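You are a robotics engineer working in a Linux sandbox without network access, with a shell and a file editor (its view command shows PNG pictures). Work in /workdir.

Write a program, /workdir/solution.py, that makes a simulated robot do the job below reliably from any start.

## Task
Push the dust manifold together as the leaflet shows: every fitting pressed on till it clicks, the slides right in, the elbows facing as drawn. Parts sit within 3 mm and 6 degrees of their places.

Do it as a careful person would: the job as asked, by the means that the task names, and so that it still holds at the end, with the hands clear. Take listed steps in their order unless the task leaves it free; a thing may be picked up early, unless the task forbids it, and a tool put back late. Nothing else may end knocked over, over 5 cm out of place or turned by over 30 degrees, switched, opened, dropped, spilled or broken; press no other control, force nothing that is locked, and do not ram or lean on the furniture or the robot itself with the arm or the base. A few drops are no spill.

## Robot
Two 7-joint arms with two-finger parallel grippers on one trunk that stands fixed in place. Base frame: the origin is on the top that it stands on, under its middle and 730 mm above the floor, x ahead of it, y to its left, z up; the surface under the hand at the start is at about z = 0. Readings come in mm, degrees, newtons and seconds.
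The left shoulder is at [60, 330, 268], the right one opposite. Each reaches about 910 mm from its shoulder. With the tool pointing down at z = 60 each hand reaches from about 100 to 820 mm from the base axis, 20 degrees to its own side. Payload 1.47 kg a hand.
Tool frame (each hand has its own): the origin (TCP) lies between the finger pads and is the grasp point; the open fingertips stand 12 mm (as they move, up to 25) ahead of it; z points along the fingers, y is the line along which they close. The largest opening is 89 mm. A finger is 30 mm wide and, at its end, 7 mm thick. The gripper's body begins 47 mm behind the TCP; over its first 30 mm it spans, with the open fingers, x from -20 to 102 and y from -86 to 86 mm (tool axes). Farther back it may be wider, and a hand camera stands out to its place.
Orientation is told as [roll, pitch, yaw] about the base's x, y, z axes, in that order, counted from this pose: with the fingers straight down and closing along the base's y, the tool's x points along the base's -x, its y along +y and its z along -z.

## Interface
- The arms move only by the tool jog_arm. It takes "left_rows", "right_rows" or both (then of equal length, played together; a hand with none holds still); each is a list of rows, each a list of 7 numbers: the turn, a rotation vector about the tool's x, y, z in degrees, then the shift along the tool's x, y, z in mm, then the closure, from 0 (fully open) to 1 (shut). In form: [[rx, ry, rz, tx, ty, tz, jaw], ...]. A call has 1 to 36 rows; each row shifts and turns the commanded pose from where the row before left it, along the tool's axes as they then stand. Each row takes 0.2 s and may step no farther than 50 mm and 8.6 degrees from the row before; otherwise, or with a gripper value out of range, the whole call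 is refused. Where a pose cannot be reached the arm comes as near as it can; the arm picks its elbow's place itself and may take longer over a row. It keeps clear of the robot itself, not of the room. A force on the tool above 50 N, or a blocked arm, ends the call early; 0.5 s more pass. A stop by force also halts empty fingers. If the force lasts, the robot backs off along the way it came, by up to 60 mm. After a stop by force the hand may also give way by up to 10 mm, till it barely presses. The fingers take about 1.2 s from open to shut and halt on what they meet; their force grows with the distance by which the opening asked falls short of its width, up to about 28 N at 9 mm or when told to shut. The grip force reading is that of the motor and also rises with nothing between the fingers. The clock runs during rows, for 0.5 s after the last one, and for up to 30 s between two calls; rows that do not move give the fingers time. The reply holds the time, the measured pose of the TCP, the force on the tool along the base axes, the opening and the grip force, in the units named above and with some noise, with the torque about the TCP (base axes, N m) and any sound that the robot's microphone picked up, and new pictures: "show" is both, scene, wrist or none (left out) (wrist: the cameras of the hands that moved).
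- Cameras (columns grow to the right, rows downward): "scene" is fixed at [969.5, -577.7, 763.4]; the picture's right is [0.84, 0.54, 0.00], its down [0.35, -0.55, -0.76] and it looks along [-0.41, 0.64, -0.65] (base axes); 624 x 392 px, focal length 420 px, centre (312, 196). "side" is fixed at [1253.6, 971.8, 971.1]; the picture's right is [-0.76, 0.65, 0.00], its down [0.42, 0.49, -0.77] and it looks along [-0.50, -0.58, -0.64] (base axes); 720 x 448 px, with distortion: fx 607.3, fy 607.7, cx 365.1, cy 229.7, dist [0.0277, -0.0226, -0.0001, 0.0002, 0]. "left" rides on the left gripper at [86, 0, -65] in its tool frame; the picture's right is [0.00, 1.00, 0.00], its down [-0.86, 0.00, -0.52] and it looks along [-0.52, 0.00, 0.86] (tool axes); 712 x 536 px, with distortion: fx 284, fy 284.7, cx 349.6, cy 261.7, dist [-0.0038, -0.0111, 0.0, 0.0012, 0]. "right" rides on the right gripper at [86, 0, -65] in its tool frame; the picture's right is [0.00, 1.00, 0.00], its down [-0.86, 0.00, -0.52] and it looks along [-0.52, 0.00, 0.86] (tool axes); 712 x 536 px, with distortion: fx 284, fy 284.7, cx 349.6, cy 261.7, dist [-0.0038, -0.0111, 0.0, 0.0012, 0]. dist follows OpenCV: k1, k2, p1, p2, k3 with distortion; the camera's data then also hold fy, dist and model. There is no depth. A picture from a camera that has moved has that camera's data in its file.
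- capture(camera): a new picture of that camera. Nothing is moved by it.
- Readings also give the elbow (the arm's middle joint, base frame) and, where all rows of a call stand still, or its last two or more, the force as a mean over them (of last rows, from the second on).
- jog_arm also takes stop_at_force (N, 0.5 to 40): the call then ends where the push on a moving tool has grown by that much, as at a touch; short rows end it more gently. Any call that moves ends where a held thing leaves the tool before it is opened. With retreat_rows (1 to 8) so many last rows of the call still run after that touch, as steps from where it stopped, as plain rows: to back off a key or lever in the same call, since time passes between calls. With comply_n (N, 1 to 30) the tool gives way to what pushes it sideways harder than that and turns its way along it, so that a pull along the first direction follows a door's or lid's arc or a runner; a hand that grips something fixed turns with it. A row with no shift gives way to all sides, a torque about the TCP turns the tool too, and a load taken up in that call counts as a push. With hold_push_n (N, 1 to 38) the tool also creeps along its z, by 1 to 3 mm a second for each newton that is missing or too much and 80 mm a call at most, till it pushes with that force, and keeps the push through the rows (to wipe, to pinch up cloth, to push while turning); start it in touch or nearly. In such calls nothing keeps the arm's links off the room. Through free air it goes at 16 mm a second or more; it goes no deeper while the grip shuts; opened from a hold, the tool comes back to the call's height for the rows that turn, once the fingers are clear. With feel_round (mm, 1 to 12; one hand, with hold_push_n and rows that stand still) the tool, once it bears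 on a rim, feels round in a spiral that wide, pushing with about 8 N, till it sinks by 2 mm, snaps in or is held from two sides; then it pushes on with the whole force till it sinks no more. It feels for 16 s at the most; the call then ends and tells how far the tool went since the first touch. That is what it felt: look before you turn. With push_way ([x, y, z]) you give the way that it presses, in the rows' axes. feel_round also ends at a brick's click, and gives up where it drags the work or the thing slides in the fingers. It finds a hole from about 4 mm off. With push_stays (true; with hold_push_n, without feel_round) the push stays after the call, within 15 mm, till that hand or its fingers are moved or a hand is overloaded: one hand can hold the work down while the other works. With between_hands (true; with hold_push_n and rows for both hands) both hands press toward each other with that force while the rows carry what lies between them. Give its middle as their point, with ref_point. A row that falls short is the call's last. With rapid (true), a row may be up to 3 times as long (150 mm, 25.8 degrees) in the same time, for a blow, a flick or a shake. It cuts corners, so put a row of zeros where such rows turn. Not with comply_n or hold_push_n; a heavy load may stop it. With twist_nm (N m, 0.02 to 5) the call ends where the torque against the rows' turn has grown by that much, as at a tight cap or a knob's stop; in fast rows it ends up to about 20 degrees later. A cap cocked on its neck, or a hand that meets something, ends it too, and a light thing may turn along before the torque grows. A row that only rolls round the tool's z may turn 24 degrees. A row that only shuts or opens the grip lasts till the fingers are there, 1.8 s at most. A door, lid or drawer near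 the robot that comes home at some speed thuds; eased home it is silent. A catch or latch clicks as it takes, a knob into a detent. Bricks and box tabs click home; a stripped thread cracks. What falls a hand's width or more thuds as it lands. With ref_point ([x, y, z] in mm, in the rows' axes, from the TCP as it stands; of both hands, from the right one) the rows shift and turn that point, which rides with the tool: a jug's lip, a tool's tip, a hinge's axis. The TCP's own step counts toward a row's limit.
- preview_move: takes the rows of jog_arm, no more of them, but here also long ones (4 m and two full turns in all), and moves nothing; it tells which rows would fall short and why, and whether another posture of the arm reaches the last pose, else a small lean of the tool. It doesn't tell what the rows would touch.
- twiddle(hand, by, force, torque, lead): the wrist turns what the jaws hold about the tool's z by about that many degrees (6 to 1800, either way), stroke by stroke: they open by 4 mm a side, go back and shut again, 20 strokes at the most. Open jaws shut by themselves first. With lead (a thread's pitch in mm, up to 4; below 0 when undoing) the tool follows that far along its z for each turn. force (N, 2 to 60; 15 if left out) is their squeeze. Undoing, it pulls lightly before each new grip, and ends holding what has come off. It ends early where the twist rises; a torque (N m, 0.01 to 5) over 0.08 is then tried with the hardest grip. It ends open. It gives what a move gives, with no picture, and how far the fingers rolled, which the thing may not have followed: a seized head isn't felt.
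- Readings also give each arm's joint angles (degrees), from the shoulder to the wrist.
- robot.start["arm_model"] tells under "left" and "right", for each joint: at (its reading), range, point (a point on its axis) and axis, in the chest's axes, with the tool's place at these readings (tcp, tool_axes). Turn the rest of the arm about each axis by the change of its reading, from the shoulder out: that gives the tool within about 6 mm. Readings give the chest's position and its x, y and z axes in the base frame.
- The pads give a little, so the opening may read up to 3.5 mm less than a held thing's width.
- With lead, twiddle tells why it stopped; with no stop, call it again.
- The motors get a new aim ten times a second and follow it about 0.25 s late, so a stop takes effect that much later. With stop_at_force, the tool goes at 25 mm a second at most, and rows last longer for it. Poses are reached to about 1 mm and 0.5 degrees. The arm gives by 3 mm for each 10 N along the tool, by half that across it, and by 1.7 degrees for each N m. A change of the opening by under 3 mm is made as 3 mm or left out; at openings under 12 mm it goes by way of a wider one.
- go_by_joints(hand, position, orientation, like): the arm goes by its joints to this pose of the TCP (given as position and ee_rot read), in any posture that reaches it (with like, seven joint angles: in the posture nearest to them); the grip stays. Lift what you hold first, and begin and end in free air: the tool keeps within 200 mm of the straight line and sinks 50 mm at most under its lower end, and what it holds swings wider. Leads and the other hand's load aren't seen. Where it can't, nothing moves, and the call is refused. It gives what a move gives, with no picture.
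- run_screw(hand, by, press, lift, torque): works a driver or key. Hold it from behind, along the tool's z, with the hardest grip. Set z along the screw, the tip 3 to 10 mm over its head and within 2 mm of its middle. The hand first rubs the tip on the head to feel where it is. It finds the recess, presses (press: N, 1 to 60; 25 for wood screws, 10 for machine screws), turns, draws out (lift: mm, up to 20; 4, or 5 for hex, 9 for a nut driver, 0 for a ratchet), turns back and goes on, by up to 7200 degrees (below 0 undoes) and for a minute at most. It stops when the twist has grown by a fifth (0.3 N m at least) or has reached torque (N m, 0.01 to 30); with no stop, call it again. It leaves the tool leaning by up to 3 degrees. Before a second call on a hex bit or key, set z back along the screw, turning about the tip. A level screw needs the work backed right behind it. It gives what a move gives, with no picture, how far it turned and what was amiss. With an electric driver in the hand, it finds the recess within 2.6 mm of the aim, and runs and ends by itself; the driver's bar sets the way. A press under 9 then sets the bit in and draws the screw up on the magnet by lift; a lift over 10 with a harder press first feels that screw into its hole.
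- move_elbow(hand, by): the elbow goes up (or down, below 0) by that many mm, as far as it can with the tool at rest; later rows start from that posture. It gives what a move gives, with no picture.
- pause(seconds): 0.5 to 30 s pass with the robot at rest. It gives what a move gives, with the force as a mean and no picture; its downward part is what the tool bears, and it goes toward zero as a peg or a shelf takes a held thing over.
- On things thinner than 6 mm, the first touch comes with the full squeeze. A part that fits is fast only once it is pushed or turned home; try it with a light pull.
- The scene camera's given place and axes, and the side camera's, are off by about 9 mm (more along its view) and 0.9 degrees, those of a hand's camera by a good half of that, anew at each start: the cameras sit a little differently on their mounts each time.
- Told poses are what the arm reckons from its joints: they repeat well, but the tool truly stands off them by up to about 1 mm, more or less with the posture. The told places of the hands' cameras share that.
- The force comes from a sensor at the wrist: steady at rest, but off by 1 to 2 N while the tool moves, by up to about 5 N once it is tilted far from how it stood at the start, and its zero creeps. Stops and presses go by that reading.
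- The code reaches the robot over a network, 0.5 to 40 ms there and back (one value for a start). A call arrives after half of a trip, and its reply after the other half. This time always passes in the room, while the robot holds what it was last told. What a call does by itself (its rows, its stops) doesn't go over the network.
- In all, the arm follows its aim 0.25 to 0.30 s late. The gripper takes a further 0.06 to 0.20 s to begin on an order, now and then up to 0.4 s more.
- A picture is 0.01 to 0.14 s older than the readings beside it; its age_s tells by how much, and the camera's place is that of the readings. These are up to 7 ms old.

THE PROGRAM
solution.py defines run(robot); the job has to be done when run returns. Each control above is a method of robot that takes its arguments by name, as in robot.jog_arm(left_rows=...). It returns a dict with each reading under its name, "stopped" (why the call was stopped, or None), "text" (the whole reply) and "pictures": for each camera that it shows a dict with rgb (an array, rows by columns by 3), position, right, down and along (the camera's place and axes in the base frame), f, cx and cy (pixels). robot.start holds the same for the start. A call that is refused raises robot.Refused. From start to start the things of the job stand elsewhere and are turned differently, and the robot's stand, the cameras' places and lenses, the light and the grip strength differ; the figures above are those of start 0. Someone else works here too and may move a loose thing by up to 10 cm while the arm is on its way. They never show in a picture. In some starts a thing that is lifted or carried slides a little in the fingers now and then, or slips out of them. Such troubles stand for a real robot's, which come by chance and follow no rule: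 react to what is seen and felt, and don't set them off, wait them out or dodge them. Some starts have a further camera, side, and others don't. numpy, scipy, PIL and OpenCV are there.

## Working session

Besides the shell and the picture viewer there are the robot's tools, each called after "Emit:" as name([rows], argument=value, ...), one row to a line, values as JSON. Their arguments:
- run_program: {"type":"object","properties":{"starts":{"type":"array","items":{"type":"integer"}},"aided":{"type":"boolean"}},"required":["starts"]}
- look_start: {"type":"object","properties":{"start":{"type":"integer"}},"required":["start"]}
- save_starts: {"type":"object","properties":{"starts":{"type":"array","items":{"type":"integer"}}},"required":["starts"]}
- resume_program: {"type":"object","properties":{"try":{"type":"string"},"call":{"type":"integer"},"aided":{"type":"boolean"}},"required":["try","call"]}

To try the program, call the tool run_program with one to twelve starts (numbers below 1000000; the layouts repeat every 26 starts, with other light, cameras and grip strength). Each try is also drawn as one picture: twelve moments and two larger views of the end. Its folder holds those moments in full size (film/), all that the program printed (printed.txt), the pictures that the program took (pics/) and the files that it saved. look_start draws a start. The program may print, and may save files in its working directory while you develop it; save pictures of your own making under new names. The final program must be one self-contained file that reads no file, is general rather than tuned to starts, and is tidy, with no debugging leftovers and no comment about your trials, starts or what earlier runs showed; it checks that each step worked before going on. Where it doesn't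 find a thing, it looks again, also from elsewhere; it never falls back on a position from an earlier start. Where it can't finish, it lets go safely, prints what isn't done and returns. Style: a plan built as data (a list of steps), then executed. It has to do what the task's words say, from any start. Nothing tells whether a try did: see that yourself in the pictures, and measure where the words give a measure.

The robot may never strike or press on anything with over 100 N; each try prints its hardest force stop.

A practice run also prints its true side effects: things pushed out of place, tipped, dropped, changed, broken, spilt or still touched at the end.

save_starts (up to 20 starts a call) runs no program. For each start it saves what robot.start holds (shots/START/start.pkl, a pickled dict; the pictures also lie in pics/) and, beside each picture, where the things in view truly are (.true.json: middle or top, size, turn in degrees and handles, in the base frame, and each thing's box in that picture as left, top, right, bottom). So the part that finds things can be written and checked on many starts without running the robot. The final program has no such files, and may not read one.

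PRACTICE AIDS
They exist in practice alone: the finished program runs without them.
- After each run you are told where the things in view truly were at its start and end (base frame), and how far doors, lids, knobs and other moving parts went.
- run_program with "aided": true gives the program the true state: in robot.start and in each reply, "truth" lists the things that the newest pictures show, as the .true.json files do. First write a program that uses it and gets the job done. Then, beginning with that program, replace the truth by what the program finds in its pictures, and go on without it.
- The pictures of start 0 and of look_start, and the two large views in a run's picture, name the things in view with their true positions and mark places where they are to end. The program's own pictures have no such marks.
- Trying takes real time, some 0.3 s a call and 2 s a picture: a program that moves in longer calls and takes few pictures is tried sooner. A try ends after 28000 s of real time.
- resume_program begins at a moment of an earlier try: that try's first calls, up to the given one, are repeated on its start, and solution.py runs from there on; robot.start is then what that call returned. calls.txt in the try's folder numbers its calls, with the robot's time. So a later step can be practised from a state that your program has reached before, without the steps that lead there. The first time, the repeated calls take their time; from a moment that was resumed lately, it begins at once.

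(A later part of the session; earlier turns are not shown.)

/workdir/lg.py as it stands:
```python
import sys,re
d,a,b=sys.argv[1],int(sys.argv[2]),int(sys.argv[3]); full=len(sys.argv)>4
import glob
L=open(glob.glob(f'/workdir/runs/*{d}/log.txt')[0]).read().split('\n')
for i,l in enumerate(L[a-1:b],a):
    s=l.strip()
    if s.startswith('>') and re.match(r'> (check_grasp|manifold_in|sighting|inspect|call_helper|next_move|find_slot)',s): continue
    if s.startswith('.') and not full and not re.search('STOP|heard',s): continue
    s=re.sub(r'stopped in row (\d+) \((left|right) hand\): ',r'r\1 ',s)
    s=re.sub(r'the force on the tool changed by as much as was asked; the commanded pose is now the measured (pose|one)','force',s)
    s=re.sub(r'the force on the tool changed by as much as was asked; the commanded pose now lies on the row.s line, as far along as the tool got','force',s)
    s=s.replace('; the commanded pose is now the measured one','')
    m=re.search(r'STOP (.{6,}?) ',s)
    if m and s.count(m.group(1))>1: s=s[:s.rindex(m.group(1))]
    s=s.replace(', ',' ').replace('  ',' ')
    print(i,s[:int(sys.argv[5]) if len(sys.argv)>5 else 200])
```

```bash
cd /workdir; cat src/j_job.py
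```

```text
# ---------------------------------------------------------------- handling a part

def difference(part, a, b):
    """By how many mm and degrees two poses of a part differ."""
    change = inverse(a) @ b
    angle = angle_between(change[:3, 2], Z) if part.is_round else np.linalg.norm(rotvec_of(change[:3, :3]))
    return np.linalg.norm(carry(change, part.shape.middle) - part.shape.middle), angle


def spun_like(part, seat):
    """The seat, which for a round part is turned about its axis as the part is."""
    return pose(seat[:3, 3], swing(part.pose[:3, 2], seat[:3, 2]) @ part.pose[:3, :3]) if part.is_round else seat


class Fitter:
    """Takes one part to its seat. While a hand holds it, its grasp is its pose in that tool's frame."""

    def __init__(self, bench, part):
        self.bench, self.rig, self.part = bench, bench.rig, part
        self.planner = Planner(bench, part)
        self.grips, self.holder, self.grasp, self.width, self.lay = self.planner.grips, None, None, None, None
        self.trouble = f"the {part.name} does not get to its seat"

    @property
    def held(self):
        tool = self.holder.tool
        return replace(self.part, pose=tool @ self.grasp, stiffness=PINCHED, axes=tool[:3, :3], in_shadow=True)

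    def pictures(self, *arms):
        return self.bench.balanced([arm.look() for arm in arms])

    def refit(self, part, views, others, margin=.08):
        """A fit that keeps near the part's pose, unless one farther off is better borne out by a margin."""
        near = best_fits(part, [part.pose], views, others, CLOSING_IN)[0]
        far = near if near[0] > .55 else fit_near(part, views, others)
        sureness, fit = far if far[0] > max(near[0], SURE) + margin else near
        return sureness, replace(fit, pose=spun_like(part, fit.pose))

    def sighting(self, arm, expected):
        """The part's pose as the hand that is about to take it sees it."""
        views, others = self.pictures(arm), self.bench.things(but=self.part)
        if views[0].sees(carry(expected, self.part.shape.hull), others).mean() < .35:
            return expected
        sureness, fit = self.refit(replace(self.part, pose=expected, stiffness=KNOWN, in_shadow=True), views, others)
        shift, angle = difference(self.part, expected, fit.pose)
        if sureness < DOUBTFUL or shift > 10 or angle > 8:
            raise Halt(f"the {self.part.name} is not where it was")
        return fit.pose

    def take(self, hold):
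        """Closes a hand on the part, coming up to it gently; gives the force that the free hand read."""
        arm, width = hold.arm, self.grips.widths[hold.grip]
        arm.open_to(width + PLAY)
        arm.go(backed(hold.tool, STAND_OFF), hold.empty_posture)
        seen, zero = self.sighting(arm, hold.at), arm.force
        tool = seen @ self.grips.tools[hold.grip]
        arm.follow([backed(tool, back) for back in (45, 25, 10, 0)], 6)
        if np.linalg.norm(arm.tool[:3, 3] - tool[:3, 3]) < 3.5:
            arm.open_to(0)
        if not -4.5 < arm.opening - width < 4:
            self.withdraw(arm, width)
            raise Halt(f"the {self.part.name} could not be gripped")
        self.holder, self.grasp, self.width = arm, inverse(arm.tool) @ seen, width
        return zero

    def withdraw(self, arm, width, tool=None):
        """Opens a hand and backs it off, from where it is or from a pose close by."""
        arm.load = NO_BALLS
        arm.open_to(width + PLAY)
        if tool is not None:
            arm.retreat(tool)
        arm.retreat(backed(arm.aim, STAND_OFF))

    def release(self, tool=None):
        arm, self.part.pose, self.holder = self.holder, self.held.pose, None
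        self.withdraw(arm, self.width, tool)

    def notice_loss(self):
        """Where the fingers have shut on nothing, the part is looked for under them from now on."""
        if self.holder and self.holder.opening < min(self.width - 8, 10):
            under = self.held.middle * (X + Y)
            self.part.pose = resting(self.part.shape, self.held.pose[None, :3, :3], (under + self.bench.floor_at(under) * Z)[None])[0]
            self.holder.load, self.holder = NO_BALLS, None
            return True
        return False

    def check_grasp(self, *helpers):
        """Sees how the part sits in the fingers now, and with a helper's camera also where its seat is; gives the seat."""
        if self.notice_loss():
            raise Halt(f"the {self.part.name} slipped out of the fingers")
        arm, views, others = self.holder, self.pictures(self.holder, *filter(None, helpers)), self.bench.things(but=self.part)
        manifold = self.bench.manifold_in(views, self.held) if helpers else self.bench.chamber
        fit = self.refit(self.held, views[:1], others)[1]
        for view in views[1:]:
            sureness, seen = fit_in(view, fit, [manifold])
            if sureness > FAIRLY_SURE and np.linalg.norm(miss := fit.middle - seen.middle) > 2:
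                manifold.pose, view.told = shifted(manifold.pose, miss), shifted(view.told, miss)
            fit = self.refit(fit, views, [manifold, self.bench.leaflet], .04)[1]
            refine([manifold, fit], views, (2, 1.4, 1, .7, .5), [manifold, fit, self.bench.leaflet], also=[view])
        self.grasp = inverse(arm.tool) @ fit.pose
        arm.load = balls_at(14 * np.unique(np.round(carry(self.grasp, self.part.shape.cloud) / 14), axis=0), 11)
        return spun_like(fit, self.bench.seat_of(self.part, manifold))

    def pick_up(self, hold):
        """Takes the part and lifts it, after a light pull has shown that it is free."""
        arm, self.rig.obstacles = hold.arm, self.bench.obstacles()
        hold.make_way()
        zero = self.take(hold)
        start, self.lay = arm.aim, self.held.pose
        arm.move(shifted(start, 4 * Z), step=2)
        self.part.held_fast = (zero - arm.force)[2] > 4.5
        if self.part.held_fast:
            arm.move(start)
            self.release()
            raise Halt(f"the {self.part.name} does not come free")
        self.part.pose, self.rig.obstacles = None, self.bench.obstacles(but=self.part)
        arm.move(shifted(start, LIFT * Z), step=7)
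        self.check_grasp()

    def carry_to(self, at, near):
        """Takes the part through free air to a pose, with the arm near a given posture."""
        arm, tool = self.holder, at @ inverse(self.grasp)
        (posture,), (reached,) = arm.linkage.solve(tool[None], near[None])
        arm.go(tool, posture if reached else None)

    def hand_over(self, given, taken):
        self.carry_to(given.at, given.full_posture)
        self.check_grasp()
        giver, width = self.holder, self.width
        shift, angle = difference(self.part, self.grasp, inverse(self.grips.tools[given.grip]))
        if shift > 8 or angle > 15:
            raise Halt(f"the {self.part.name} has slid in the fingers")
        self.take(replace(taken, at=self.held.pose @ inverse(given.at) @ taken.at))
        self.withdraw(giver, width)
        self.check_grasp()
        giver.park()

    def as_held(self, find_holds):
        """The best hold of the arm that has the part, with the grip as it truly is; None if there is none."""
        holds = find_holds([self.grips.add(inverse(self.grasp), self.width)])
        return next((hold for hold in holds if hold.arm is self.holder), None)

    def set_down(self, hold):
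        hold.make_way()
        self.carry_to(shifted(hold.at, LIFT * Z), hold.full_posture)
        self.check_grasp()
        self.holder.move(shifted(hold.at, 8 * Z) @ inverse(self.grasp), step=3, stop_at_force=5)
        self.holder.feel_along(-26 * Z, 3, step=1)
        self.release()

    def call_helper(self, seat):
        """Brings the other hand to where its camera sees the held part from another side; None if it gets nowhere."""
        arm, part, tool = self.holder, self.held, seat @ inverse(self.grasp)
        arm.claim = np.vstack([carry_balls(backed(tool, back), rough_gripper_balls(self.width + PLAY)) for back in (0, STAND_OFF)])
        rays = Shape.SIGHTS[abs(Shape.SIGHTS[:, 2] + .5) < .35]
        points, body = carry(part.pose, evenly(part.shape.creases, 40)), arm.outline()
        merits = np.sin(np.radians(angle_between(rays, part.middle - carry(arm.tool, HAND_CAMERA[:3, 3]))))
        merits *= 1.5 + rays[:, :2] @ unit((part.middle - arm.other.linkage.shoulder)[:2]) / 2
        for i, eye in enumerate(part.middle - 210 * rays):
            hidden = cut_by_balls(points, eye, body)
            for thing in (self.bench.chamber, self.bench.leaflet):
                hidden |= thing.shape.hides(carry(inverse(thing.pose), points), carry(inverse(thing.pose), eye))
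            merits[i] *= 1 - hidden.mean()
        rays = rays[np.argsort(-merits)]
        there = arm.other.aim_at(part.middle, rays[:12], 210) or arm.other.aim_at(part.middle, rays[:24], 300)
        arm.claim = NO_BALLS
        return arm.other if there else None

    def line_up(self, helper, offset):
        """Brings the part close to its seat shifted by an offset in the chamber's axes; gives the seat."""
        for _ in range(3):
            seat = self.check_grasp(helper)
            goal = shifted(seat, self.bench.chamber.pose[:3, :3] @ offset)
            shift, angle = difference(self.part, self.held.pose, goal)
            if np.linalg.norm((goal - self.held.pose)[:2, 3]) > 20 or angle > 15:
                raise Halt(f"the {self.part.name} or its seat has moved")
            self.holder.follow([goal @ inverse(self.grasp)], 5)
            if shift < 3.5 and angle < 3:
                break
        return seat

    def press_on(self, helper):
        """Sets the held part on its stub and pushes it down until it clicks or starts to slide in the fingers."""
        arm = self.holder
        for feeling in (0, 0, 3, 5):
            seat = self.line_up(helper, (STUB + 12) * Z)
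            start, zero, tool = arm.aim, arm.force, seat @ inverse(self.grasp)
            if not arm.follow([shifted(tool, (STUB + above) * Z) for above in (8, 5, 2.5)], 4, step=1.5):
                arm.feel_along(-(STUB + 1) * Z, 4, step=1)
            arm.ease(-Z, shifted(tool, -2.5 * Z), 5, zero, step=1)
            if feeling and (arm.tool - tool)[2, 3] > STUB - 4:
                arm.press(-Z, 10, feel_round=feeling)
            miss = (arm.tool - tool)[:3, 3]
            if miss[2] < STUB - 4 and np.linalg.norm(miss[:2]) < 4 + feeling / 2:
                if np.linalg.norm(inverse(self.grasp)[:2, 3]) < self.part.shape.high[1] + 4:
                    arm.ease(-Z, shifted(tool, -2.5 * Z), 30, zero, step=2.5)
                if self.rig.clicks or difference(self.part, self.check_grasp(helper), self.held.pose)[0] < 6:
                    return shifted(arm.aim, max((tool - arm.tool)[2, 3], 0) * Z)
            arm.retreat(shifted(arm.aim, (start - arm.aim)[2, 3] * Z))
        raise Halt(f"the {self.part.name} does not go on to its stub")

    def slide_in(self, helper):
        """Feeds the held slide into its slot and pushes it to its stop, too lightly to move the chamber."""
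        arm, travel = self.holder, 2 * self.part.radius + 20
        for error in (0 * Z, 0 * Z, 1.5 * X, -1.5 * X, 1.2 * Z, -1.2 * Z, 3 * X, -3 * X):
            seat = self.line_up(helper, error - travel * Y)
            zero, inward, tool = arm.force, seat[:3, 1], shifted(seat, seat[:3, :3] @ error) @ inverse(self.grasp)
            arm.follow([shifted(tool, (ahead - travel) * inward) for ahead in (2, 4.5)], 3, step=1.2)
            arm.ease(inward, shifted(tool, 1.5 * inward), 4.5, zero, step=1.5)
            short = (tool - arm.tool)[:3, 3] @ inward
            if short < 7:
                return arm.aim
            arm.retreat(shifted(arm.aim, (short - travel) * inward))
        raise Halt(f"the {self.part.name} does not go into its slot")

    def seat(self, planned):
        """Puts the held part on its seat and lets it go there; gives pictures of how it sits."""
        arm, hold, sliding = self.holder, self.as_held(self.planner.on_seat), self.part.kind == "slide"
        if hold is None and difference(self.part, self.grasp, inverse(self.grips.tools[planned.grip]))[0] > 3:
            raise Halt(f"the {self.part.name} has slid in the fingers")
        hold = hold or planned
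        hold.make_way()
        self.carry_to(shifted(hold.at, hold.route[-1]), hold.full_posture)
        start = shifted(hold.at, hold.route[1] if sliding else (STUB + 12) * Z)
        above = arm.aim
        try:
            arm.move(start @ inverse(self.grasp), step=4, stop_at_force=5)
            helper, self.rig.clicks = self.call_helper(hold.at), 0
            slack = self.slide_in(helper) if sliding else self.press_on(helper)
        except Halt:
            arm.retreat(shifted(arm.aim, (above - arm.aim)[2, 3] * Z))
            raise
        self.release(slack)
        return self.pictures(arm, *filter(None, [helper]))

    def push_on(self):
        """Takes a slide that is part way in its slot by its knob and pushes it on to its stop; tells whether a hand could."""
        picks = self.planner.picks()
        if not picks:
            return False
        arm, self.rig.obstacles = picks[0].arm, self.bench.obstacles()
        picks[0].make_way()
        zero, seat = self.take(picks[0]), self.bench.seat_of(self.part)
        arm.ease(seat[:3, 1], shifted(seat, 2 * seat[:3, 1]) @ inverse(self.grasp), 5, zero, step=1.5)
        self.release()
        return True

    def press_home(self):
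        """Bears on the part from above with the fingertips, or squeezes a slide into its gate; tells whether a hand could."""
        self.rig.obstacles = self.bench.obstacles(but=self.part)
        holds = self.planner.presses()
        if not holds:
            return False
        hold, arm, self.rig.obstacles = holds[0], holds[0].arm, self.bench.obstacles()
        hold.make_way()
        arm.open_to(self.part.crown.width)
        arm.go(backed(hold.tool, STAND_OFF), hold.empty_posture)
        tool = shifted(hold.tool, (self.part.pose - hold.at)[:3, 3] * (X + Y) / 2)
        tool = inverse(self.bench.chamber.pose) @ tool
        tool, start, zero = self.bench.manifold_in(self.pictures(arm), self.part).pose @ tool, arm.aim, arm.force
        arm.follow([backed(shifted(tool, 8 * Z), back) for back in (32, 12, 0)], 5)
        if arm.tool[2, 3] - tool[2, 3] < 10:
            arm.feel_along(-8 * Z, 4, step=1)
            if self.part.kind == "slide":
                arm.open_to(2 * self.part.radius + 32)
                self.part.held_fast = 35 < arm.opening - 2 * self.part.radius < 38.7
                arm.open_to(self.part.crown.width)
            else:
                arm.ease(-Z, shifted(tool, -5 * Z), 38, zero, step=2.5)
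        arm.retreat(start)
        return True

    def inspect(self, views):
        """Corrects the pose of the part at its seat; gives its offset in the seat's axes, and by what angle it is off."""
        manifold = self.bench.manifold_in(views, self.part)
        seat = self.bench.seat_of(self.part, manifold)
        starts = [spun_like(self.part, seat), manifold.pose @ inverse(self.bench.chamber.pose) @ self.part.pose]
        fit = best_fits(replace(self.part, stiffness=KNOWN, in_shadow=True), starts, views, [manifold], CLOSING_IN)[0][1]
        sureness, fit = self.refit(fit, views, [manifold])
        if sureness < DOUBTFUL and not self.rig.clicks:
            raise Halt(f"the {self.part.name} is not seen on its seat")
        self.part.pose = self.bench.chamber.pose @ inverse(manifold.pose) @ (fit.pose if sureness > DOUBTFUL else seat)
        return self.offset()

    def offset(self):
        seat = self.bench.seat_of(self.part)
        return carry(inverse(seat), self.part.middle) - self.part.shape.middle, difference(self.part, seat, self.part.pose)[1]

    def is_started(self, slack=0.0):
        """Whether the part stands on its stub, or has its blade in its slot."""
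        (x, y, z), angle = self.offset()
        if self.part.kind == "slide":
            return np.hypot(x, z) < 5 + slack and -2 * self.part.radius - 12 < y < 4 + slack and angle < 10
        return np.hypot(x, y) < 4 + slack and abs(z) < 8 + slack and angle < 7

    def is_askew(self):
        """Whether the part is turned so far on its stub that it had better be set on anew, while tries are left."""
        turned = azimuth_of((inverse(self.bench.seat_of(self.part)) @ self.part.pose)[:3, 0])
        return not self.part.is_round and abs(turned) > min(3 + .7 * len(self.part.failures), 5.5)

    def finish(self, views):
        """Checks the part on its seat and presses it home where it isn't yet; tells whether it is."""
        sliding = self.part.kind == "slide"
        for pressed in range(4 if sliding else 3):
            if pressed:
                near = not sliding or self.offset()[0][1] > -8
                if not (near and self.press_home() or sliding and self.push_on()):
                    break
                ahead = azimuth_of(self.part.middle - self.bench.nearest_arms(self.part.middle)[0].linkage.shoulder)
                views = self.bench.look_closely(self.part.middle, [ahead - 55, ahead + 55])
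            offset, _ = self.inspect(views)
            if self.rig.clicks and not sliding:
                return True
            if not self.is_started():
                break
            if self.part.held_fast and np.linalg.norm(offset) < 3 or sliding and offset[1] > -1.2:
                return True
            if not sliding and self.is_askew():
                break
        return False

    def let_go(self):
        """Puts a part that is still in a hand on a free spot: upright, as it lay or as it hangs; or else on what is under it."""
        if self.notice_loss() or self.holder is None:
            return
        self.rig.obstacles = self.bench.obstacles(but=self.part)
        stands = list(self.planner.stands([self.holder.linkage.shoulder], self.lay, pose(rotation=TOOL_DOWN) @ self.grasp))
        for drop, poses in product((0, 14), stands):
            hold = self.as_held(lambda grips: self.planner.on_bench(shifted(poses, drop * Z), grips))
            with suppress(Halt):
                if hold:
                    self.set_down(hold)
            if self.notice_loss() or self.holder is None:
                return
        self.holder.follow([shifted(self.holder.tool, -down * Z) for down in np.arange(10, self.held.middle[2], 10)], 4)
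        self.release()

    def carry_out(self, move):
        """Makes a move; tells whether the part is home after it. Whatever happens, the hands are empty afterward."""
        try:
            self.pick_up(hold := move.holds[0])
            if len(move.holds) > 2:
                self.hand_over(move.holds[1], hold := move.holds[2])
            hold = move.holds[-1]
            if not move.seats:
                self.set_down(hold)
            elif not self.finish(self.seat(hold)):
                raise Halt(f"the {self.part.name} does not go home")
            return move.seats
        except SETBACKS as setback:
            self.trouble = str(setback)
            self.part.failures.append(hold)
            self.let_go()
            return False

    def make_room(self):
        """Puts aside a part that keeps the fingers from this one; tells whether there was such a part."""
        for other in self.planner.in_the_way():
            mover = Fitter(self.bench, other)
            self.bench.locate(other)
            if move := mover.planner.aside():
                mover.carry_out(move)
                return True
        return False

    def fit(self):
        self.rig.clicks = 0
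        for _ in range(8):
            views = self.bench.locate(self.part)
            if self.is_started(slack=5):
                if self.finish(views):
                    return self.bench.fix(self.part)
                if self.part.kind == "slide" and self.is_started():
                    break
            known = self.part.kind != "gate" or self.bench.find_slot(self.part, views)
            move = known and self.planner.next_move() or self.planner.aside()
            if move is None and not self.make_room():
                raise Halt(f"the hands find no way to take the {self.part.name} to its seat")
            if move and self.carry_out(move):
                return self.bench.fix(self.part)
        raise Halt(self.trouble)


# ---------------------------------------------------------------- the plan

@dataclass
class Step:
    """What to do, with which part, and in which of the leaflet's pictures."""
    picture: int
    action: str
    part: str = ""


def make_plan():
    colours = "blue", "yellow", "red"
    return [Step(1, "survey"), Step(2, "fit", "adaptor"), Step(2, "fit", "cap"),
            *(Step(3, "fit", f"{colour} gate") for colour in colours),
            *(Step(4, "fit", f"{colour} slide") for colour in colours),
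            *(Step(5, "fit", f"{SIZES[colour]} riser") for colour in colours),
            *(Step(6, "fit", f"{SIZES[colour]} elbow") for colour in colours),
            Step(7, "stand_clear")]


class Job:
    def __init__(self, robot):
        self.rig = Rig(robot)
        self.bench, self.surveyed = Bench(self.rig), False

    def survey(self, _):
        self.bench.take_stock(self.bench.first_look() + self.bench.tour())
        self.surveyed = True

    def fit(self, step):
        part = self.bench.parts[step.part]
        if not self.surveyed:
            raise Halt("the bench has not been made out")
        if part.mate and not self.bench.parts[part.mate].fitted:
            raise Halt(f"the {part.mate} is not on")
        Fitter(self.bench, part).fit()

    def stand_clear(self, _):
        self.rig.obstacles = self.bench.obstacles()
        for arm in self.rig.arms:
            arm.park()

    def trouble_with(self, step):
        try:
            getattr(self, step.action)(step)
        except SETBACKS as setback:
            return str(setback)
        return None


def run(robot):
    job, undone = Job(robot), []
    for _, steps in groupby(make_plan(), lambda step: step.picture):
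        put_off = [step for step in steps if job.trouble_with(step)]
        undone += [(step, trouble) for step in put_off if (trouble := job.trouble_with(step))]
    for step, trouble in undone:
        print(f"Not done: {step.action} {step.part}: {trouble}")
    if not undone:
        print("The manifold is complete.")
```

```bash
cd /workdir; python lg.py 023_start150 1245 1268 x 330; echo; python lg.py 023_start151 1325 1400 x 180
```

```text
1245 . #841 1225s jog l [599.2 522.0 48.2] F [0.1 -0.9 0.5] w 61.5 stop=6
1246 . #842 1227s jog l [599.4 522.2 38.3] F [0.0 -1.0 0.3] w 61.5 stop=6
1247 . #843 1229s jog l [599.5 522.2 38.5] F [0.1 -0.9 0.7] w 50.0
1248 . #844 1230s jog l [599.3 522.2 42.3] F [0.0 -0.8 0.1] w 50.0
1249 . #845 1232s jog l [599.4 521.7 108.4] F [-0.1 -0.8 0.0] w 50.0
1251 . #846 PIC 162 left
1252 < check_grasp 0.53 0.53 [ 0.5 -0.9 -0.2] [-1.7 0.3 -0.1] err [0.8 0.3 0.2] tilt 1.6/1 yaw 0.1/90.0
1253 > seat
1254 . #847 1234s go_ l [613.7 395.8 308.2] F [0.1 -0.9 0.0] w 50.0 dq 0
1255 . #848 1235s go_ l [587.2 275.9 246.3] F [0.3 -0.8 0.2] w 50.0 dq 1
1256 . #849 1238s jog l [587.5 276.5 201.9] F [0.1 -0.8 0.0] w 50.0 stop=5
1258 . #850 1241s go_ r [627.5 -117.3 697.3] F [0.7 0.9 -1.3] w 42.8 dq 99 STOP stopped (right hand): the arm was blocked (upper arm on something outside) the right upper arm leant on something up to 53 N hardest press of base trunk or arm so far: 50 N stops so far: 1 
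1259 . #851 1244s go_ r [163.6 213.0 669.9] F [1.1 2.0 -1.5] w 42.8 dq 4 the right upper arm leant on something up to 36 N hardest press of base trunk or arm so far: 50 N stops so far: 1
1260 . #852 1249s go_ r [631.8 -110.4 719.5] F [0.8 1.4 -1.6] w 42.8 dq 5 hardest press of base trunk or arm so far: 50 N stops so far: 1
1261 . #853 1251s go_ r [612.0 143.0 243.5] F [0.5 1.8 -1.4] w 42.8 dq 3 hardest press of base trunk or arm so far: 50 N stops so far: 1
1262 < call_helper angle 102
1263 > press_on
1265 . #854 PIC 163 left
1266 . #855 PIC 164 right
1268 < manifold_in 0.46 0.43 seat [-0.  0. -0.1] tilt 0.0

1325 REFUSED go_by_joints go_by_joints was refused: it found no way there; nothing moved
1326 . #917 1299s go_ l [737.0 194.5 262.9] F [-0.4 -0.6 -0.6] w 38.3 dq 8
1327 . #918 1300s go_ l [554.5 10.8 271.0] F [-0.5 -0.6 -1.0] w 38.3 dq 2
1329 . #919 PIC 164 left
1330 < check_grasp 0.50 0.50 [1.9 0.7 0.4] [ 1. -0.6 -0.5] err [-0.3 -0.3 0.5] tilt 77.3/79 yaw 128.6/171.0
1331 . #920 1302s jog r [304.4 -77.8 788.8] F [-0.1 0.2 -1.0] w 61.6
1332 . #921 1305s go_ r [577.3 -91.6 345.8] F [0.1 0.5 -0.1] w 61.6 dq 1
1333 . #922 1306s go_ r [577.4 -91.8 306.1] F [0.2 0.9 -0.4] w 61.6 dq 1
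1335 . #923 PIC 165 right
1336 < sighting 0.22 0.56 [ 0.5 0.2 -2. ] [ 0.8 -1.4 -5.6]
1337 . #924 1308s jog r [573.6 -73.5 294.5] F [0.2 0.5 -0.1] w 61.6 stop=6
1338 . #925 1310s jog r [567.5 -55.6 289.3] F [0.0 0.5 -0.2] w 61.6 stop=6
1339 . #926 1312s jog r [562.0 -42.3 285.2] F [0.1 0.4 -0.4] w 61.6 stop=6
1340 . #927 1313s jog r [559.3 -33.0 283.5] F [0.1 0.5 -0.4] w 61.3 stop=6
1341 . #928 1315s jog r [560.1 -34.7 284.7] F [0.5 -2.7 1.7] w 45.9
1342 . #929 1316s jog r [559.2 -32.9 283.4] F [0.0 0.5 -0.5] w 61.3
1343 . #930 1320s jog r [581.4 -93.0 299.9] F [0.2 0.5 -0.2] w 61.3 stop=8
1344 !! HALT hand_over the medium elbow could not be gripped 0.50 0.50 0.22 0.56
1345 > let_go
1346 > set_down
1347 . #931 1322s go_ r [409.2 -355.4 789.2] F [0.2 0.5 -1.1] w 61.3 dq 2
1348 REFUSED go_by_joints go_by_joints was refused: it found no way there; nothing moved
1349 . #932 1323s go_ l [683.6 223.9 278.5] F [-0.2 -0.3 0.5] w 38.1 dq 1
1350 . #933 1325s go_ l [664.1 463.3 265.3] F [-0.1 -0.8 -0.9] w 38.1 dq 7
1351 . #934 1327s go_ l [346.6 592.2 111.0] F [-0.9 -0.9 -1.3] w 38.1 dq 6
1353 . #935 PIC 166 left
1354 < check_grasp 0.50 0.50 [-0.5 0.  0.2] [ 1.2 -2.5 -0.2] err [ 0.4 -1.2 0.2] tilt 126.4/129 yaw -9.0/-122.0
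1355 . #936 1332s jog l [346.7 592.6 49.5] F [-0.6 -0.9 -1.0] w 38.1 stop=5
1356 . #937 1334s jog l [346.7 592.8 40.6] F [-0.9 -0.8 -0.1] w 38.1 stop=3 STOP r11 force 
1357 . #938 1336s jog l [346.7 592.8 40.6] F [-0.7 -0.7 -0.4] w 50.0
1358 . #939 1339s jog l [361.1 597.7 104.0] F [-0.7 -0.9 -0.4] w 50.0 stop=8
1359 > confirm medium elbow
1360 . #940 1344s go_ l [325.6 644.0 114.9] F [-0.9 -1.2 -0.8] w 50.0 dq 8
1361 . #941 PIC 167 left
1362 . #942 1350s go_ l [394.1 565.7 142.5] F [-0.6 -0.9 -0.4] w 50.0 dq 2
1363 . #943 PIC 168 left
1364 < confirm 0.53 True err [-0.1 -1.1 0.7] tilt 122.3/124 yaw -7.0/-128.0
1366 < next_move 5.9 l39/18 l39/58 r50/85 r50/30 cpu 4
1367 > pick_up
1368 . #944 1355s go_ l [352.7 609.4 99.7] F [-0.1 -1.0 -0.2] w 50.0 dq 0
1370 . #945 PIC 169 left
1371 < sighting 0.59 [-0. -0.2 -0.2] [ 0.4 0.3 -0.4]
1372 . #946 1357s jog l [350.8 604.6 80.8] F [-1.0 -1.0 -0.1] w 50.0 stop=6
1373 . #947 1359s jog l [348.2 598.7 61.3] F [-0.8 -0.8 -0.2] w 50.0 stop=6
1374 . #948 1361s jog l [346.5 594.0 48.0] F [-1.0 -0.7 -0.3] w 50.0 stop=6
1375 . #949 1362s jog l [346.0 591.0 37.9] F [-0.7 -0.9 -0.3] w 50.0 stop=6
1376 . #950 1364s jog l [346.2 591.0 37.9] F [-0.6 -0.7 -0.1] w 38.3
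1377 . #951 1365s jog l [346.2 590.9 42.0] F [-0.9 -0.8 -0.5] w 38.3
1378 . #952 1368s jog l [345.7 590.5 109.0] F [-0.8 -0.3 -0.9] w 38.3
1380 . #953 PIC 170 left
1381 < check_grasp 0.67 [0.5 0.2 0.7] [ 0.3 -0.1 0.2] err [-0.9 -0.8 -0.3] tilt 122.7/124 yaw -6.8/-129.0
1382 > hand_over
1383 . #954 1370s go_ l [721.2 397.2 299.7] F [-0.8 -0.4 -0.5] w 38.3 dq 0
1384 . #955 1372s go_ l [561.9 10.7 194.6] F [-0.7 -0.5 -1.0] w 38.3 dq 1
1386 . #956 PIC 171 left
1387 < check_grasp 0.64 [ 0.2 -0.6 0.2] [ 0.1 0.1 -0. ] err [0.1 0.2 0.3] tilt 80.8/82 yaw 33.7/158.0
1388 . #957 1374s go_ r [566.8 -99.6 205.9] F [0.2 0.0 -0.3] w 61.3 dq 0
1390 . #958 PIC 172 right
1391 < sighting 0.40 0.53 [ 1.  0.9 -1.4] [ 1.4 -1.4 -0.4]
1392 . #959 1377s jog r [565.9 -77.5 201.9] F [0.2 0.3 -0.2] w 61.3 stop=6
1393 . #960 1379s jog r [563.6 -56.7 202.0] F [0.3 0.3 0.0] w 61.3 stop=6
1394 . #961 1380s jog r [560.5 -42.4 200.6] F [0.4 0.1 -0.1] w 61.3 stop=6
1395 . #962 1382s jog r [558.7 -32.5 200.2] F [0.2 0.1 -0.1] w 61.3 stop=6
1396 . #963 1384s jog r [559.0 -34.7 200.8] F [0.0 -2.2 0.4] w 45.9
1397 . #964 1385s jog r [558.5 -33.3 200.5] F [0.3 0.3 -0.2] w 61.3
1398 . #965 1388s jog r [569.7 -96.8 204.2] F [0.3 0.3 0.0] w 61.3 stop=8
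1399 !! HALT hand_over the medium elbow could not be gripped 0.64 0.40 0.53
1400 > let_go
```

```bash
cd /workdir; cat src/e_arm.py; cat src/d_body.py
```

```text
# ---------------------------------------------------------------- moving the arms

class Halt(Exception):
    """What was under way cannot go on as planned."""


# A picture that shows nothing of what is sought can also leave a fit without a solution.
SETBACKS = Halt, ValueError, LookupError


class Rig:
    """The robot, its latest readings and what it has to keep clear of."""

    def __init__(self, robot):
        self.robot, self.reading, self.clicks = robot, robot.start, 0
        self.obstacles, self.room = Obstacles([]), Room()
        self.arms = [Arm(self, "left"), Arm(self, "right")]

    @property
    def leaning(self):
        return "leant on" in self.reading["text"]

    def look(self, camera):
        picture = self.robot.capture(camera=camera.name)["pictures"][camera.name]
        return View(picture, camera, np.vstack([mast_balls()] + [arm.outline() for arm in self.arms]))

    def call(self, control, **arguments):
        try:
            self.reading = getattr(self.robot, control)(**arguments)
        except self.robot.Refused as refusal:
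            raise Halt(f"{control} was refused: {refusal}") from None
        self.clicks += any(sound in str(self.reading.get("heard")) for sound in ("snap", "click"))
        return self.reading["stopped"]


class Arm:
    """One arm. Its load is what it carries, as balls in the tool's frame; its claim is room that it is about to need."""
    MARGIN, ROOMY, RAISED = 22.0, 55.0, (-10, 0, 42)

    def __init__(self, rig, side):
        self.rig, self.side = rig, side
        chest = pose(rig.reading["chest position"], np.transpose(rig.reading["chest axes"]))
        self.linkage = Linkage(rig.reading["arm_model"][side], chest)
        self.aim, self.jaw = self.tool, 0.0
        self.load, self.claim = NO_BALLS, NO_BALLS
        self.camera = Camera(side)
        self.parked = False

    def read(self, name):
        return np.array(self.rig.reading[f"{self.side}_{name}"], float)

    @property
    def tool(self):
        return pose(self.read("position"), Rotation.from_euler("xyz", self.read("ee_rot"), True).as_matrix() @ TOOL_DOWN)

    @property
    def posture(self):
        return self.read("joint angles")

    @property
    def opening(self):
        return float(np.clip(self.read("opening"), 0, WIDEST))

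    @property
    def force(self):
        return self.read("wrist_force")

    @property
    def other(self):
        return next(arm for arm in self.rig.arms if arm is not self)

    def hand_balls(self):
        return np.vstack([rough_gripper_balls(self.opening), self.load])

    def moving_balls(self, postures):
        tools, links = self.linkage.balls(postures)
        return np.concatenate([links, carry_balls(tools, self.hand_balls())], -2)

    def balls(self, posture=None):
        return np.vstack([self.linkage.column, self.moving_balls(self.posture if posture is None else posture), self.claim])

    def outline(self):
        """The arm as it stands, in balls fine enough to tell what it hides."""
        links = self.linkage.balls(self.posture)[1]
        return np.vstack([self.linkage.column, links, carry_balls(self.tool, gripper_balls(self.opening))])

    def clearance(self, postures, hand, others=None, touching=False):
        """The least gap in each posture between the arm, with these balls as its hand, and everything else.

        With touching, the hand need only keep clear of the robot.
        """
        tools, links = self.linkage.balls(postures)
        hand = carry_balls(tools, hand)
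        moving = np.concatenate([links, hand], 1)
        fixed = np.vstack([mast_balls(), self.other.linkage.column if others is None else others])
        apart = np.linalg.norm(hand[:, :, None, :3] - links[:, None, 9:17, :3], axis=-1)
        return np.min([4 * self.rig.obstacles.gap(links[:, 1:3]), self.rig.obstacles.gap((links if touching else moving)[:, 3:]),
                       self.rig.room.gap(moving[:, 3:]), gap_between(moving, fixed),
                       gap_between(np.concatenate([links[:, -5:], hand], 1), self.linkage.column),
                       (apart - hand[:, :, None, 3] - links[:, None, 9:17, 3]).min((1, 2))], 0)

    def postures_for(self, targets, hand, others=None, least=4.0, tries=6, touching=False):
        """For each target the least strained clear posture and its cost, which is infinite if there is none."""
        guesses = self.linkage.guesses(targets, tries)
        guesses[:, 0, :6] = self.posture[:6]
        postures, reached = self.linkage.solve(np.repeat(targets, tries, 0), guesses.reshape(-1, 7))
        costs = np.full(len(postures), np.inf)
        if reached.any():
            gaps = self.clearance(postures[reached], hand, others, touching)
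            costs[reached] = np.where(gaps < least, np.inf, self.linkage.strain(postures[reached]) - gaps / 30 + 1)
        costs = (costs + self.travel(postures, self.posture) / 250).reshape(-1, tries)
        best = np.arange(len(targets)), costs.argmin(1)
        return postures.reshape(-1, tries, 7)[best], costs[best]

    @staticmethod
    def travel(a, b):
        return np.linalg.norm((a - b) * [1, 1, .8, .8, .5, .5, .3], axis=-1)

    def way_to(self, goal):
        """A short chain of postures from here to the goal whose straight joins are all clear."""
        start, hand, others = self.posture, self.hand_balls(), self.other.balls()
        ends = np.stack([start, goal])
        end_gaps = self.clearance(ends, hand, others)

        def clear(postures):
            wanted = (end_gaps - 2 + .8 * self.travel(postures[:, None], ends)).min(1)
            return self.clearance(postures, hand, others) > np.minimum(wanted, self.MARGIN)

        def joined(a, b):
            steps = a + (b - a) * np.linspace(0, 1, 3 + int(self.travel(a, b) / 1.5))[1:-1, None]
            return clear(steps[::5]).all() and clear(steps).all()

        if joined(start, goal):
            return [goal]
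        chance = np.random.default_rng(0)
        rises = np.array([40, 80, 130, 200])[:, None, None] * Z
        raised = self.linkage.solve(shifted(self.linkage.forward(ends)[0], rises).reshape(-1, 4, 4), np.tile(ends, (4, 1)))[0]
        upright = np.hstack([ends[:, :1], [self.RAISED] * 2, ends[:, 4:]])
        raised = np.vstack([raised, (upright + ends) / 2, upright])
        for count, scatter in ((12, 0), (150, 12), (400, 30)):
            nodes = start + (goal - start) * np.clip(chance.uniform(-.3, 1.3, (count, 1)), 0, 1)
            nodes += (chance.normal(0, scatter, (count, 7)) - [0, scatter, 0, 0, 0, 0, 0]) * chance.uniform(.3, 1.3, (count, 1))
            nodes = np.clip(np.vstack([raised, (raised[::2] + raised[1::2]) / 2, nodes]), *self.linkage.bounds)
            nodes = np.vstack([ends, nodes[clear(nodes) & (nodes[:, 1] > -60)]])
            lengths, checked = self.travel(nodes[:, None], nodes) + 12, set()
            for _ in range(count + 30):
                before = dijkstra(lengths, indices=1, return_predecessors=True)[1]
                chain = [0]
                while before[chain[-1]] >= 0:
                    chain.append(before[chain[-1]])
                for a, b in zip(chain, chain[1:]):
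                    if (a, b) not in checked and not joined(nodes[a], nodes[b]):
                        lengths[a, b] = lengths[b, a] = 0
                        break
                    checked.add((a, b))
                else:
                    if len(chain) > 1:
                        return list(nodes[chain[1:]])
        raise Halt(f"the {self.side} arm finds no clear way")

    def hops(self, start, end):
        """A straight join cut into pieces over which the tool stays near its chord."""
        places = self.linkage.forward(np.linspace(start, end, 13))[0][:, :3, 3]
        bulge = np.linalg.norm(places - np.linspace(places[0], places[-1], 13), axis=1).max()
        if bulge < 130 and places[:, 2].min() > places[[0, -1], 2].min() - 30:
            return [end]
        return self.hops(start, (start + end) / 2) + self.hops((start + end) / 2, end)

    def go(self, target, posture=None):
        """Goes through free air to a pose of the tool."""
        if posture is None:
            (posture,), (cost,) = self.postures_for(target[None], self.hand_balls(), self.other.balls(), tries=16)
            if cost == np.inf:
                raise Halt(f"the {self.side} arm has no posture for its goal")
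        if abs(posture - self.posture).max() < .3:
            return
        self.parked = False
        if self.other.parked:
            self.other.park(*np.linspace(self.posture, posture, 5)[1:])
        way = [self.posture] + self.way_to(posture)
        hops = [hop for start, end in zip(way, way[1:]) for hop in self.hops(start, end)]
        for hop in hops:
            self.hop(target if hop is hops[-1] else self.linkage.forward(hop)[0], hop)

    def hop(self, tool, posture, splits=2):
        """One move by joints; where the robot refuses it, it is made in halves."""
        angles = Rotation.from_matrix(tool[:3, :3] @ TOOL_DOWN).as_euler("xyz", True)
        try:
            stopped = self.rig.call("go_by_joints", hand=self.side, position=tool[:3, 3].tolist(),
                                    orientation=angles.tolist(), like=posture.tolist())
        except Halt:
            if not splits:
                raise
            halfway = (self.posture + posture) / 2
            self.hop(self.linkage.forward(halfway)[0], halfway, splits - 1)
            return self.hop(tool, posture, splits - 1)
        self.aim = self.tool if stopped else tool
        if np.linalg.norm(self.tool[:3, 3] - tool[:3, 3]) > 8:
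            raise Halt(f"the {self.side} arm fell short: {stopped}")

    def go_to_posture(self, posture):
        self.go(self.linkage.forward(posture)[0], posture)

    def confine(self):
        """Bounds the first joint to what the shoulder can swing through without meeting anything."""
        for end, sign in enumerate((-1, 1)):
            postures = self.posture + sign * np.arange(180)[:, None] * np.eye(7)[0]
            gaps = self.rig.obstacles.gap(self.linkage.balls(postures)[1][:, :1])
            free = np.append(gaps > min(gaps[0] - .5, 4), False) & (abs(np.append(postures[:, 0], 0)) < 170)
            self.linkage.bounds[end, 0] = postures[max(free.argmin() - 1, 0), 0]

    def rests(self):
        """The raised postures that the arm can take, the nearest first; or else its posture."""
        swings = np.clip(self.posture[0] + sorted(range(-120, 121, 20), key=abs), *self.linkage.bounds[:, 0] + [2, -2])
        rests = np.array([(swung, *self.RAISED, 0, 100, self.posture[6]) for swung in dict.fromkeys(swings)])
        free = self.clearance(rests, self.hand_balls()) > self.MARGIN
        return rests[free] if free.any() else self.posture[None]

    def leeway(self, postures):
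        """For each posture, how far the other arm can keep from this one when it is parked."""
        balls, gaps = self.moving_balls(postures), np.full(len(postures), -np.inf)
        for rest in self.other.moving_balls(self.other.rests()):
            if (tight := gaps < self.ROOMY).any():
                gaps[tight] = np.maximum(gaps[tight], gap_between(balls[tight], rest))
        return gaps

    def park(self, *postures):
        """Raises the arm out of the way, clear of the other arm as it stands and in these postures."""
        needed = np.vstack([self.other.balls(posture) for posture in (self.other.posture, *postures)])
        rests = self.rests()
        gaps = np.minimum(gap_between(self.moving_balls(rests), needed), self.ROOMY)
        if self.parked and gap_between(self.moving_balls(self.posture), needed) > .7 * gaps.max():
            return
        for rest in rests[np.argsort(np.arange(len(rests)) / 2 - gaps)[:5]]:
            with suppress(Halt):
                self.go_to_posture(rest)
                self.parked = True
                return

    def jog(self, rows, **options):
        return self.rig.call("jog_arm", **{f"{self.side}_rows": [[*map(float, row), self.jaw] for row in rows]}, **options)

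    def move(self, target, step=14.0, **options):
        """Goes straight to a pose of the tool; tells why it stopped early, if it did."""
        change = inverse(self.aim) @ target
        rotvec, shift = rotvec_of(change[:3, :3]), change[:3, 3]
        count = int(np.clip(np.ceil(max(np.linalg.norm(shift) / step, np.linalg.norm(rotvec) / 5)), 1, 36))
        rows = [[*rotvec / count, *turn(-rotvec * i / count) @ shift / count] for i in range(count)]
        stopped = self.jog(rows, **options)
        self.aim = self.tool if stopped or "comply_n" in options else target
        return stopped

    def follow(self, tools, force, step=3.0):
        """Goes through poses of the tool, making up at each for the arm's sag and friction; tells whether it met the force."""
        return any(self.move(tool @ inverse(self.tool) @ self.aim, step=step, stop_at_force=force) or self.rig.leaning
                   for tool in tools)

    def retreat(self, target):
        """Goes straight to a pose, on through light touches, and stops only where it is held back again and again."""
        return any(not self.move(target, step=5, stop_at_force=8) for _ in range(3))

    def ease(self, way, goal, force, zero, step):
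        """Pushes along a direction step by step, yielding sideways, up to a click, so much force or the goal pose."""
        for _ in range(60):
            load = self.force - zero
            against = -load @ way
            if self.rig.clicks or against > force or (goal - self.tool)[:3, 3] @ way < 0:
                break
            aside = load + against * way
            onward = np.clip(.3 * (force + 3 - against - np.linalg.norm(aside)), .5, step)
            self.move(shifted(self.aim, np.clip(.3 * aside, -1.5, 1.5) + onward * way), step=1.7)
        self.move(self.tool)

    def feel_along(self, shift, force, step=1.5):
        """Shifts the tool slowly until it meets so much force; tells whether it did."""
        return bool(self.move(shifted(self.aim, shift), step=step, stop_at_force=force))

    def open_to(self, opening):
        jaw = 1 - float(np.clip(opening, 0, WIDEST)) / WIDEST
        if jaw != self.jaw:
            self.jaw = jaw
            self.jog([np.zeros(6)])

    def press(self, way, force, **options):
        """Pushes along a direction with the tool otherwise at rest."""
        stopped = self.jog(np.zeros((5, 6)), hold_push_n=force, push_way=(self.tool[:3, :3].T @ way).tolist(), **options)
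        self.aim = self.tool
        return stopped

    def look(self):
        return self.rig.look(self.camera)

    def look_round(self):
        """Pictures all round from where the hand is, with only its wrist turning."""
        views = []
        for roll in sorted((-120, 0, 120), reverse=bool(self.posture[6] > 0)):
            with suppress(Halt):
                self.go_to_posture(np.append(self.posture[:6], roll))
                views.append(self.look())
        return views

    def look_at(self, target, directions, distance):
        return self.look() if self.aim_at(target, directions, distance) else None

    def aim_at(self, target, directions, distance):
        """Points the camera at a point along one of the directions, the first if it can; tells whether it got there."""
        gaze = HAND_CAMERA[:3, :3] @ unit([0, -.3, 1])
        rolls = np.arange(0, 360, 30)[:, None]
        rotations = np.vstack([turn(rolls * unit(d)) @ swing(gaze, unit(d)) for d in directions])
        tools = pose(target - rotations @ (distance * gaze + HAND_CAMERA[:3, 3]), rotations)
        postures, costs = self.postures_for(tools, self.hand_balls(), self.other.balls(), least=self.MARGIN, tries=4)
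        costs += np.arange(len(tools)) // len(rolls) * .4 + self.travel(postures, self.posture) / 120
        for i in np.argsort(costs)[:3]:
            if costs[i] < np.inf:
                with suppress(Halt):
                    self.go(tools[i], postures[i])
                    return True
        return False


# ---------------------------------------------------------------- the robot's body

WIDEST = 89.0
NO_BALLS = np.zeros((0, 4))
TOOL_DOWN = np.diag([-1.0, 1.0, -1.0])
HAND_CAMERA = pose((86, 0, -65), np.array([[0, 1, 0], [-.8549, 0, -.5189], [-.5189, 0, .8549]]).T)


def balls_at(centres, radius):
    """Balls are rows of x, y, z and radius."""
    centres = np.asarray(centres, float)
    return np.concatenate([centres, np.broadcast_to(radius, centres.shape[:-1])[..., None]], -1)


def balls_in(low, high, radius):
    """Balls that fill a box and bulge a little over its faces."""
    inset = .8 * radius
    grid = [np.linspace(a + inset, b - inset, 1 + int(np.ceil((b - a - 2 * inset) / (2 * radius))))
            for a, b in zip(low, high)]
    return balls_at(list(product(*grid)), radius)


def carry_balls(frame, balls):
    return balls_at(carry(frame, balls[:, :3]), balls[:, 3])


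def gap_between(these, those):
    """The least gap between two sets of balls; the first may be a stack of sets."""
    apart = cdist(these[..., :3].reshape(-1, 3), those[:, :3]) - those[:, 3]
    return (apart.min(1).reshape(these.shape[:-1]) - these[..., 3]).min(-1)


def cut_by_balls(points, eye, balls):
    """Whether one of the balls lies between each of the points and the eye."""
    offsets, lengths = balls[:, :3] - eye, np.linalg.norm(points - eye, axis=1)
    along = unit(points - eye) @ offsets.T
    return np.any((np.sum(offsets ** 2, axis=1) - along ** 2 < balls[:, 3] ** 2) & (along > 0) & (along < lengths[:, None]), axis=1)


def fingertip(opening):
    """How far the fingertips stand ahead of the TCP."""
    return np.sqrt(55 ** 2 - (opening / 2 - 9) ** 2) - 30


PAD = np.vstack([balls_in((-15, 0, -12), (15, 7, 0), 2.2), balls_in((-15, 0, -40), (15, 7, -12), 4.38),
                 balls_in((-9, 7, -48), (9, 15, -10), 5)])
PALM = np.vstack([balls_in((-24, -53, -80), (24, 53, -48), 11), balls_in((-35, -53, -160), (35, 53, -80), 24),
                  balls_at(between((30, 0, -126), (84, 0, -90), 14), 12),
                  balls_at([(94, 0, -83), (-46, 0, -92), (-46, 0, -111), (0, 0, -175)], [25, 21, 21, 52])])


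@cache
def gripper_balls(opening):
    """The gripper in the tool's frame."""
    opening = min(opening, WIDEST)
    root = np.array([0, opening / 2, fingertip(opening)])
    hinge, knuckle = root + (0, 10, -47), root + (0, 38, -79)
    links = np.vstack([between(hinge, knuckle, 8), [knuckle], between(knuckle, (0, 35, -91), 14),
                       between(hinge, (0, 20, -76), 14) + 6 * X, between(hinge, (0, 20, -76), 14) - 6 * X])
    finger = np.vstack([PAD + [*root, 0], balls_at(links, 10)])
    return np.vstack([finger, finger * [1, -1, 1, 1], PALM])


def rough_gripper_balls(opening):
    """A few large balls that hold the gripper."""
    side, tip = opening / 2, fingertip(opening)
    half = np.array([(0, side + 5, tip - 11, 20), (0, side + 8, tip - 38, 22), (0, side + 30, tip - 75, 25),
                     (0, 28, -72, 37), (0, 25, -120, 48)])
    middle = [(94, 0, -83, 26), (60, 0, -108, 22), (-42, 0, -101, 30), (0, 0, -170, 55)]
    return np.vstack([half, half * [1, -1, 1, 1], middle])


def mast_balls():
    """The camera mast that stands between the arms."""
    return np.vstack([balls_at([(-10, 0, 20), (0, 0, 65), (-50, 0, 75), (-95, 0, 75)], 54),
                      balls_at(between((-20, 0, 100), (-190, 0, 900), 30), 36)])


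class Linkage:
    """One arm's kinematics. Postures are stacks of seven joint angles."""
    COUNTS, GIRTHS, HOUSINGS = [5, 1, 2, 7, 2, 3], [55, 66, 60, 52, 50, 50], [52, 66, 66, 68, 68, 52, 52, 52, 52]

    def __init__(self, model, chest):
        self.rest, self.limits = np.array(model["at"]), np.array(model["range"]).T + [[4], [-4]]
        self.points, self.axes = carry(chest, model["point"]), unit(model["axis"]) @ chest[:3, :3].T
        self.tool = chest @ pose(model["tcp"], Rotation.from_matrix(np.transpose(model["tool_axes"])).as_matrix())
        self.twists = np.zeros((7, 4, 4))
        self.twists[:, :3, :3] = np.cross(np.eye(3), self.axes[:, None])
        self.twists[:, :3, 3] = np.cross(self.points, self.axes)
        self.limits[1, 3] = 147
        self.bounds = self.limits.copy()
        self.shoulder = self.points[0]
        self.column = balls_at(between(self.shoulder * [1, 1, 0], self.shoulder, 30), 58)
        low, high = (-140, -45, -80, 15, -170, -60, 0), (140, 100, 80, 145, 170, 170, 0)
        self.samples = np.random.default_rng(0).uniform(low, high, (40000, 7))
        self.sample_tools = self.forward(self.samples)[0]
        self.finder = cKDTree(self.bearing(self.sample_tools))

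    @staticmethod
    def bearing(tools):
        return np.hstack([tools[:, :3, 3] - 247 * tools[:, :3, 2], 200 * tools[:, :3, 2]])

    def forward(self, postures):
        """The tool's pose, and a point and the axis of each joint."""
        angles = np.radians(postures - self.rest)[..., None, None]
        turns = np.eye(4) + np.sin(angles) * self.twists + (1 - np.cos(angles)) * (self.twists @ self.twists)
        for i in range(1, 7):
            turns[..., i, :, :] = turns[..., i - 1, :, :] @ turns[..., i, :, :]
        points = (turns[..., :3, :3] @ self.points[..., None])[..., 0] + turns[..., :3, 3]
        return turns[..., 6, :, :] @ self.tool, points, (turns[..., :3, :3] @ self.axes[..., None])[..., 0]

    def solve(self, targets, postures, rounds=14):
        """The postures near the given ones that put the tool at the targets, and which of them get there."""
        postures = np.clip(postures, *self.bounds)
        for _ in range(rounds):
            tools, points, axes = self.forward(postures)
            miss = np.hstack([(targets[..., :3, 3] - tools[:, :3, 3]) / 5,
                              rotvec_of(targets[..., :3, :3] @ np.swapaxes(tools[:, :3, :3], 1, 2))])
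            rates = np.dstack([np.cross(axes, tools[:, None, :3, 3] - points) * np.radians(1 / 5), axes])
            rates[:, 0] *= (self.bounds[0, 0] < postures[:, :1]) & (postures[:, :1] < self.bounds[1, 0])
            step = (rates @ np.linalg.solve(np.swapaxes(rates, 1, 2) @ rates + 1e-3 * np.eye(6), miss[..., None]))[..., 0]
            postures = np.clip(postures + step / np.maximum(1, abs(step).max(1, keepdims=True) / 25), *self.bounds)
        return postures, np.linalg.norm(miss, axis=1) < .1

    def guesses(self, targets, count):
        """For each target, so many sampled postures that come near it."""
        nearest = self.finder.query(self.bearing(targets), count)[1]
        roll = np.swapaxes(self.sample_tools[nearest, :3, :3], -1, -2) @ targets[:, None, :3, :3]
        postures = self.samples[nearest]
        postures[..., 6] = azimuth_of(roll[..., 0]) * np.sign(self.axes[6] @ self.tool[:3, 2])
        return postures

    def strain(self, postures):
        """Grows with a twisted, stretched or nearly singular posture, and near the ends of the joints."""
        slack = np.minimum(postures - self.limits[0], self.limits[1] - postures)
        return (np.maximum(15 - slack, 0).sum(-1) / 8 + abs(postures[..., 2]) / 60 + abs(postures[..., 4]) / 120
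                + np.maximum(30 - abs(postures[..., 5]), 0) / 10 + np.maximum(-20 - postures[..., 1], 0) / 10
                + np.maximum(55 - postures[..., 3], 0) / 12)

    def balls(self, postures):
        """The tool's pose, and the moving links as balls."""
        tools, points, axes = self.forward(postures)
        shoulder, upper, elbow, wrist, flange = (points[..., i, :] for i in (1, 2, 3, 5, 6))
        forearm = wrist + .75 * np.sum((elbow - wrist) * axes[..., 4, :], -1, keepdims=True) * axes[..., 4, :]
        chain = np.stack([shoulder, upper, elbow, forearm, wrist, flange - 97 * tools[..., :3, 2], flange], -2)
        links = [balls_at(chain[..., i, :] * (1 - part) + chain[..., i + 1, :] * part, self.GIRTHS[i])
                 for i, count in enumerate(self.COUNTS) for part in np.arange(count) / count]
        inward = -81 * np.sign(self.shoulder[1]) * axes[..., 1, :]
        housings = [shoulder + inward + part * (upper - shoulder) for part in (0, .2, .4)]
        housings += [joint + aside * axes[..., i, :] for i, joint in ((3, elbow), (5, wrist), (5, .7 * wrist + .3 * forearm))
                     for aside in (-45, 45)]
        return tools, np.stack([*map(balls_at, housings, self.HOUSINGS), *links], -2)


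class Obstacles:
    """Everything below a floor, and a cloud of points on the things that stand above it."""

    def __init__(self, things, floor=0.0):
        points = np.vstack([floor * Z] + [carry(thing.pose, thing.shape.cloud) for thing in things])
        self.floor, self.tree = floor, cKDTree(points[points[:, 2] >= floor], balanced_tree=False, compact_nodes=False)

    def gap(self, balls, enough=30.0):
        """The least gap to a set of balls, or to each of a stack of sets, as far as it is under enough."""
        radii = balls.reshape(-1, *balls.shape[-2:])[0, :, 3]
        gaps = np.minimum(balls[..., 2] - radii - self.floor, enough)
        for group in (radii <= 5, (radii > 5) & (radii <= 26), radii > 26):
            if group.any():
                apart = self.tree.query(balls[..., group, :3], distance_upper_bound=radii[group].max() + enough)[0]
                gaps[..., group] = np.minimum(gaps[..., group], apart - radii[group])
        return gaps.min(-1)


@dataclass
class Room:
    """What the cameras don't make out but has to be reckoned with: the wall behind the bench, and other work that may
    stand along it beyond the ends of this job. The frame's x runs along the bench and its y toward the wall."""
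    frame: np.ndarray = field(default_factory=pose)
    wall: float = np.inf
    ends: tuple = (-np.inf, np.inf)

    def gap(self, balls):
        x, y, z = np.moveaxis(carry(inverse(self.frame), balls[..., :3]), -1, 0)
        beside = np.max([np.minimum(x - self.ends[0], self.ends[1] - x), 300 - y, z - 300], 0)
        return (np.minimum(self.wall - y, beside) - balls[..., 3]).min(-1)
```

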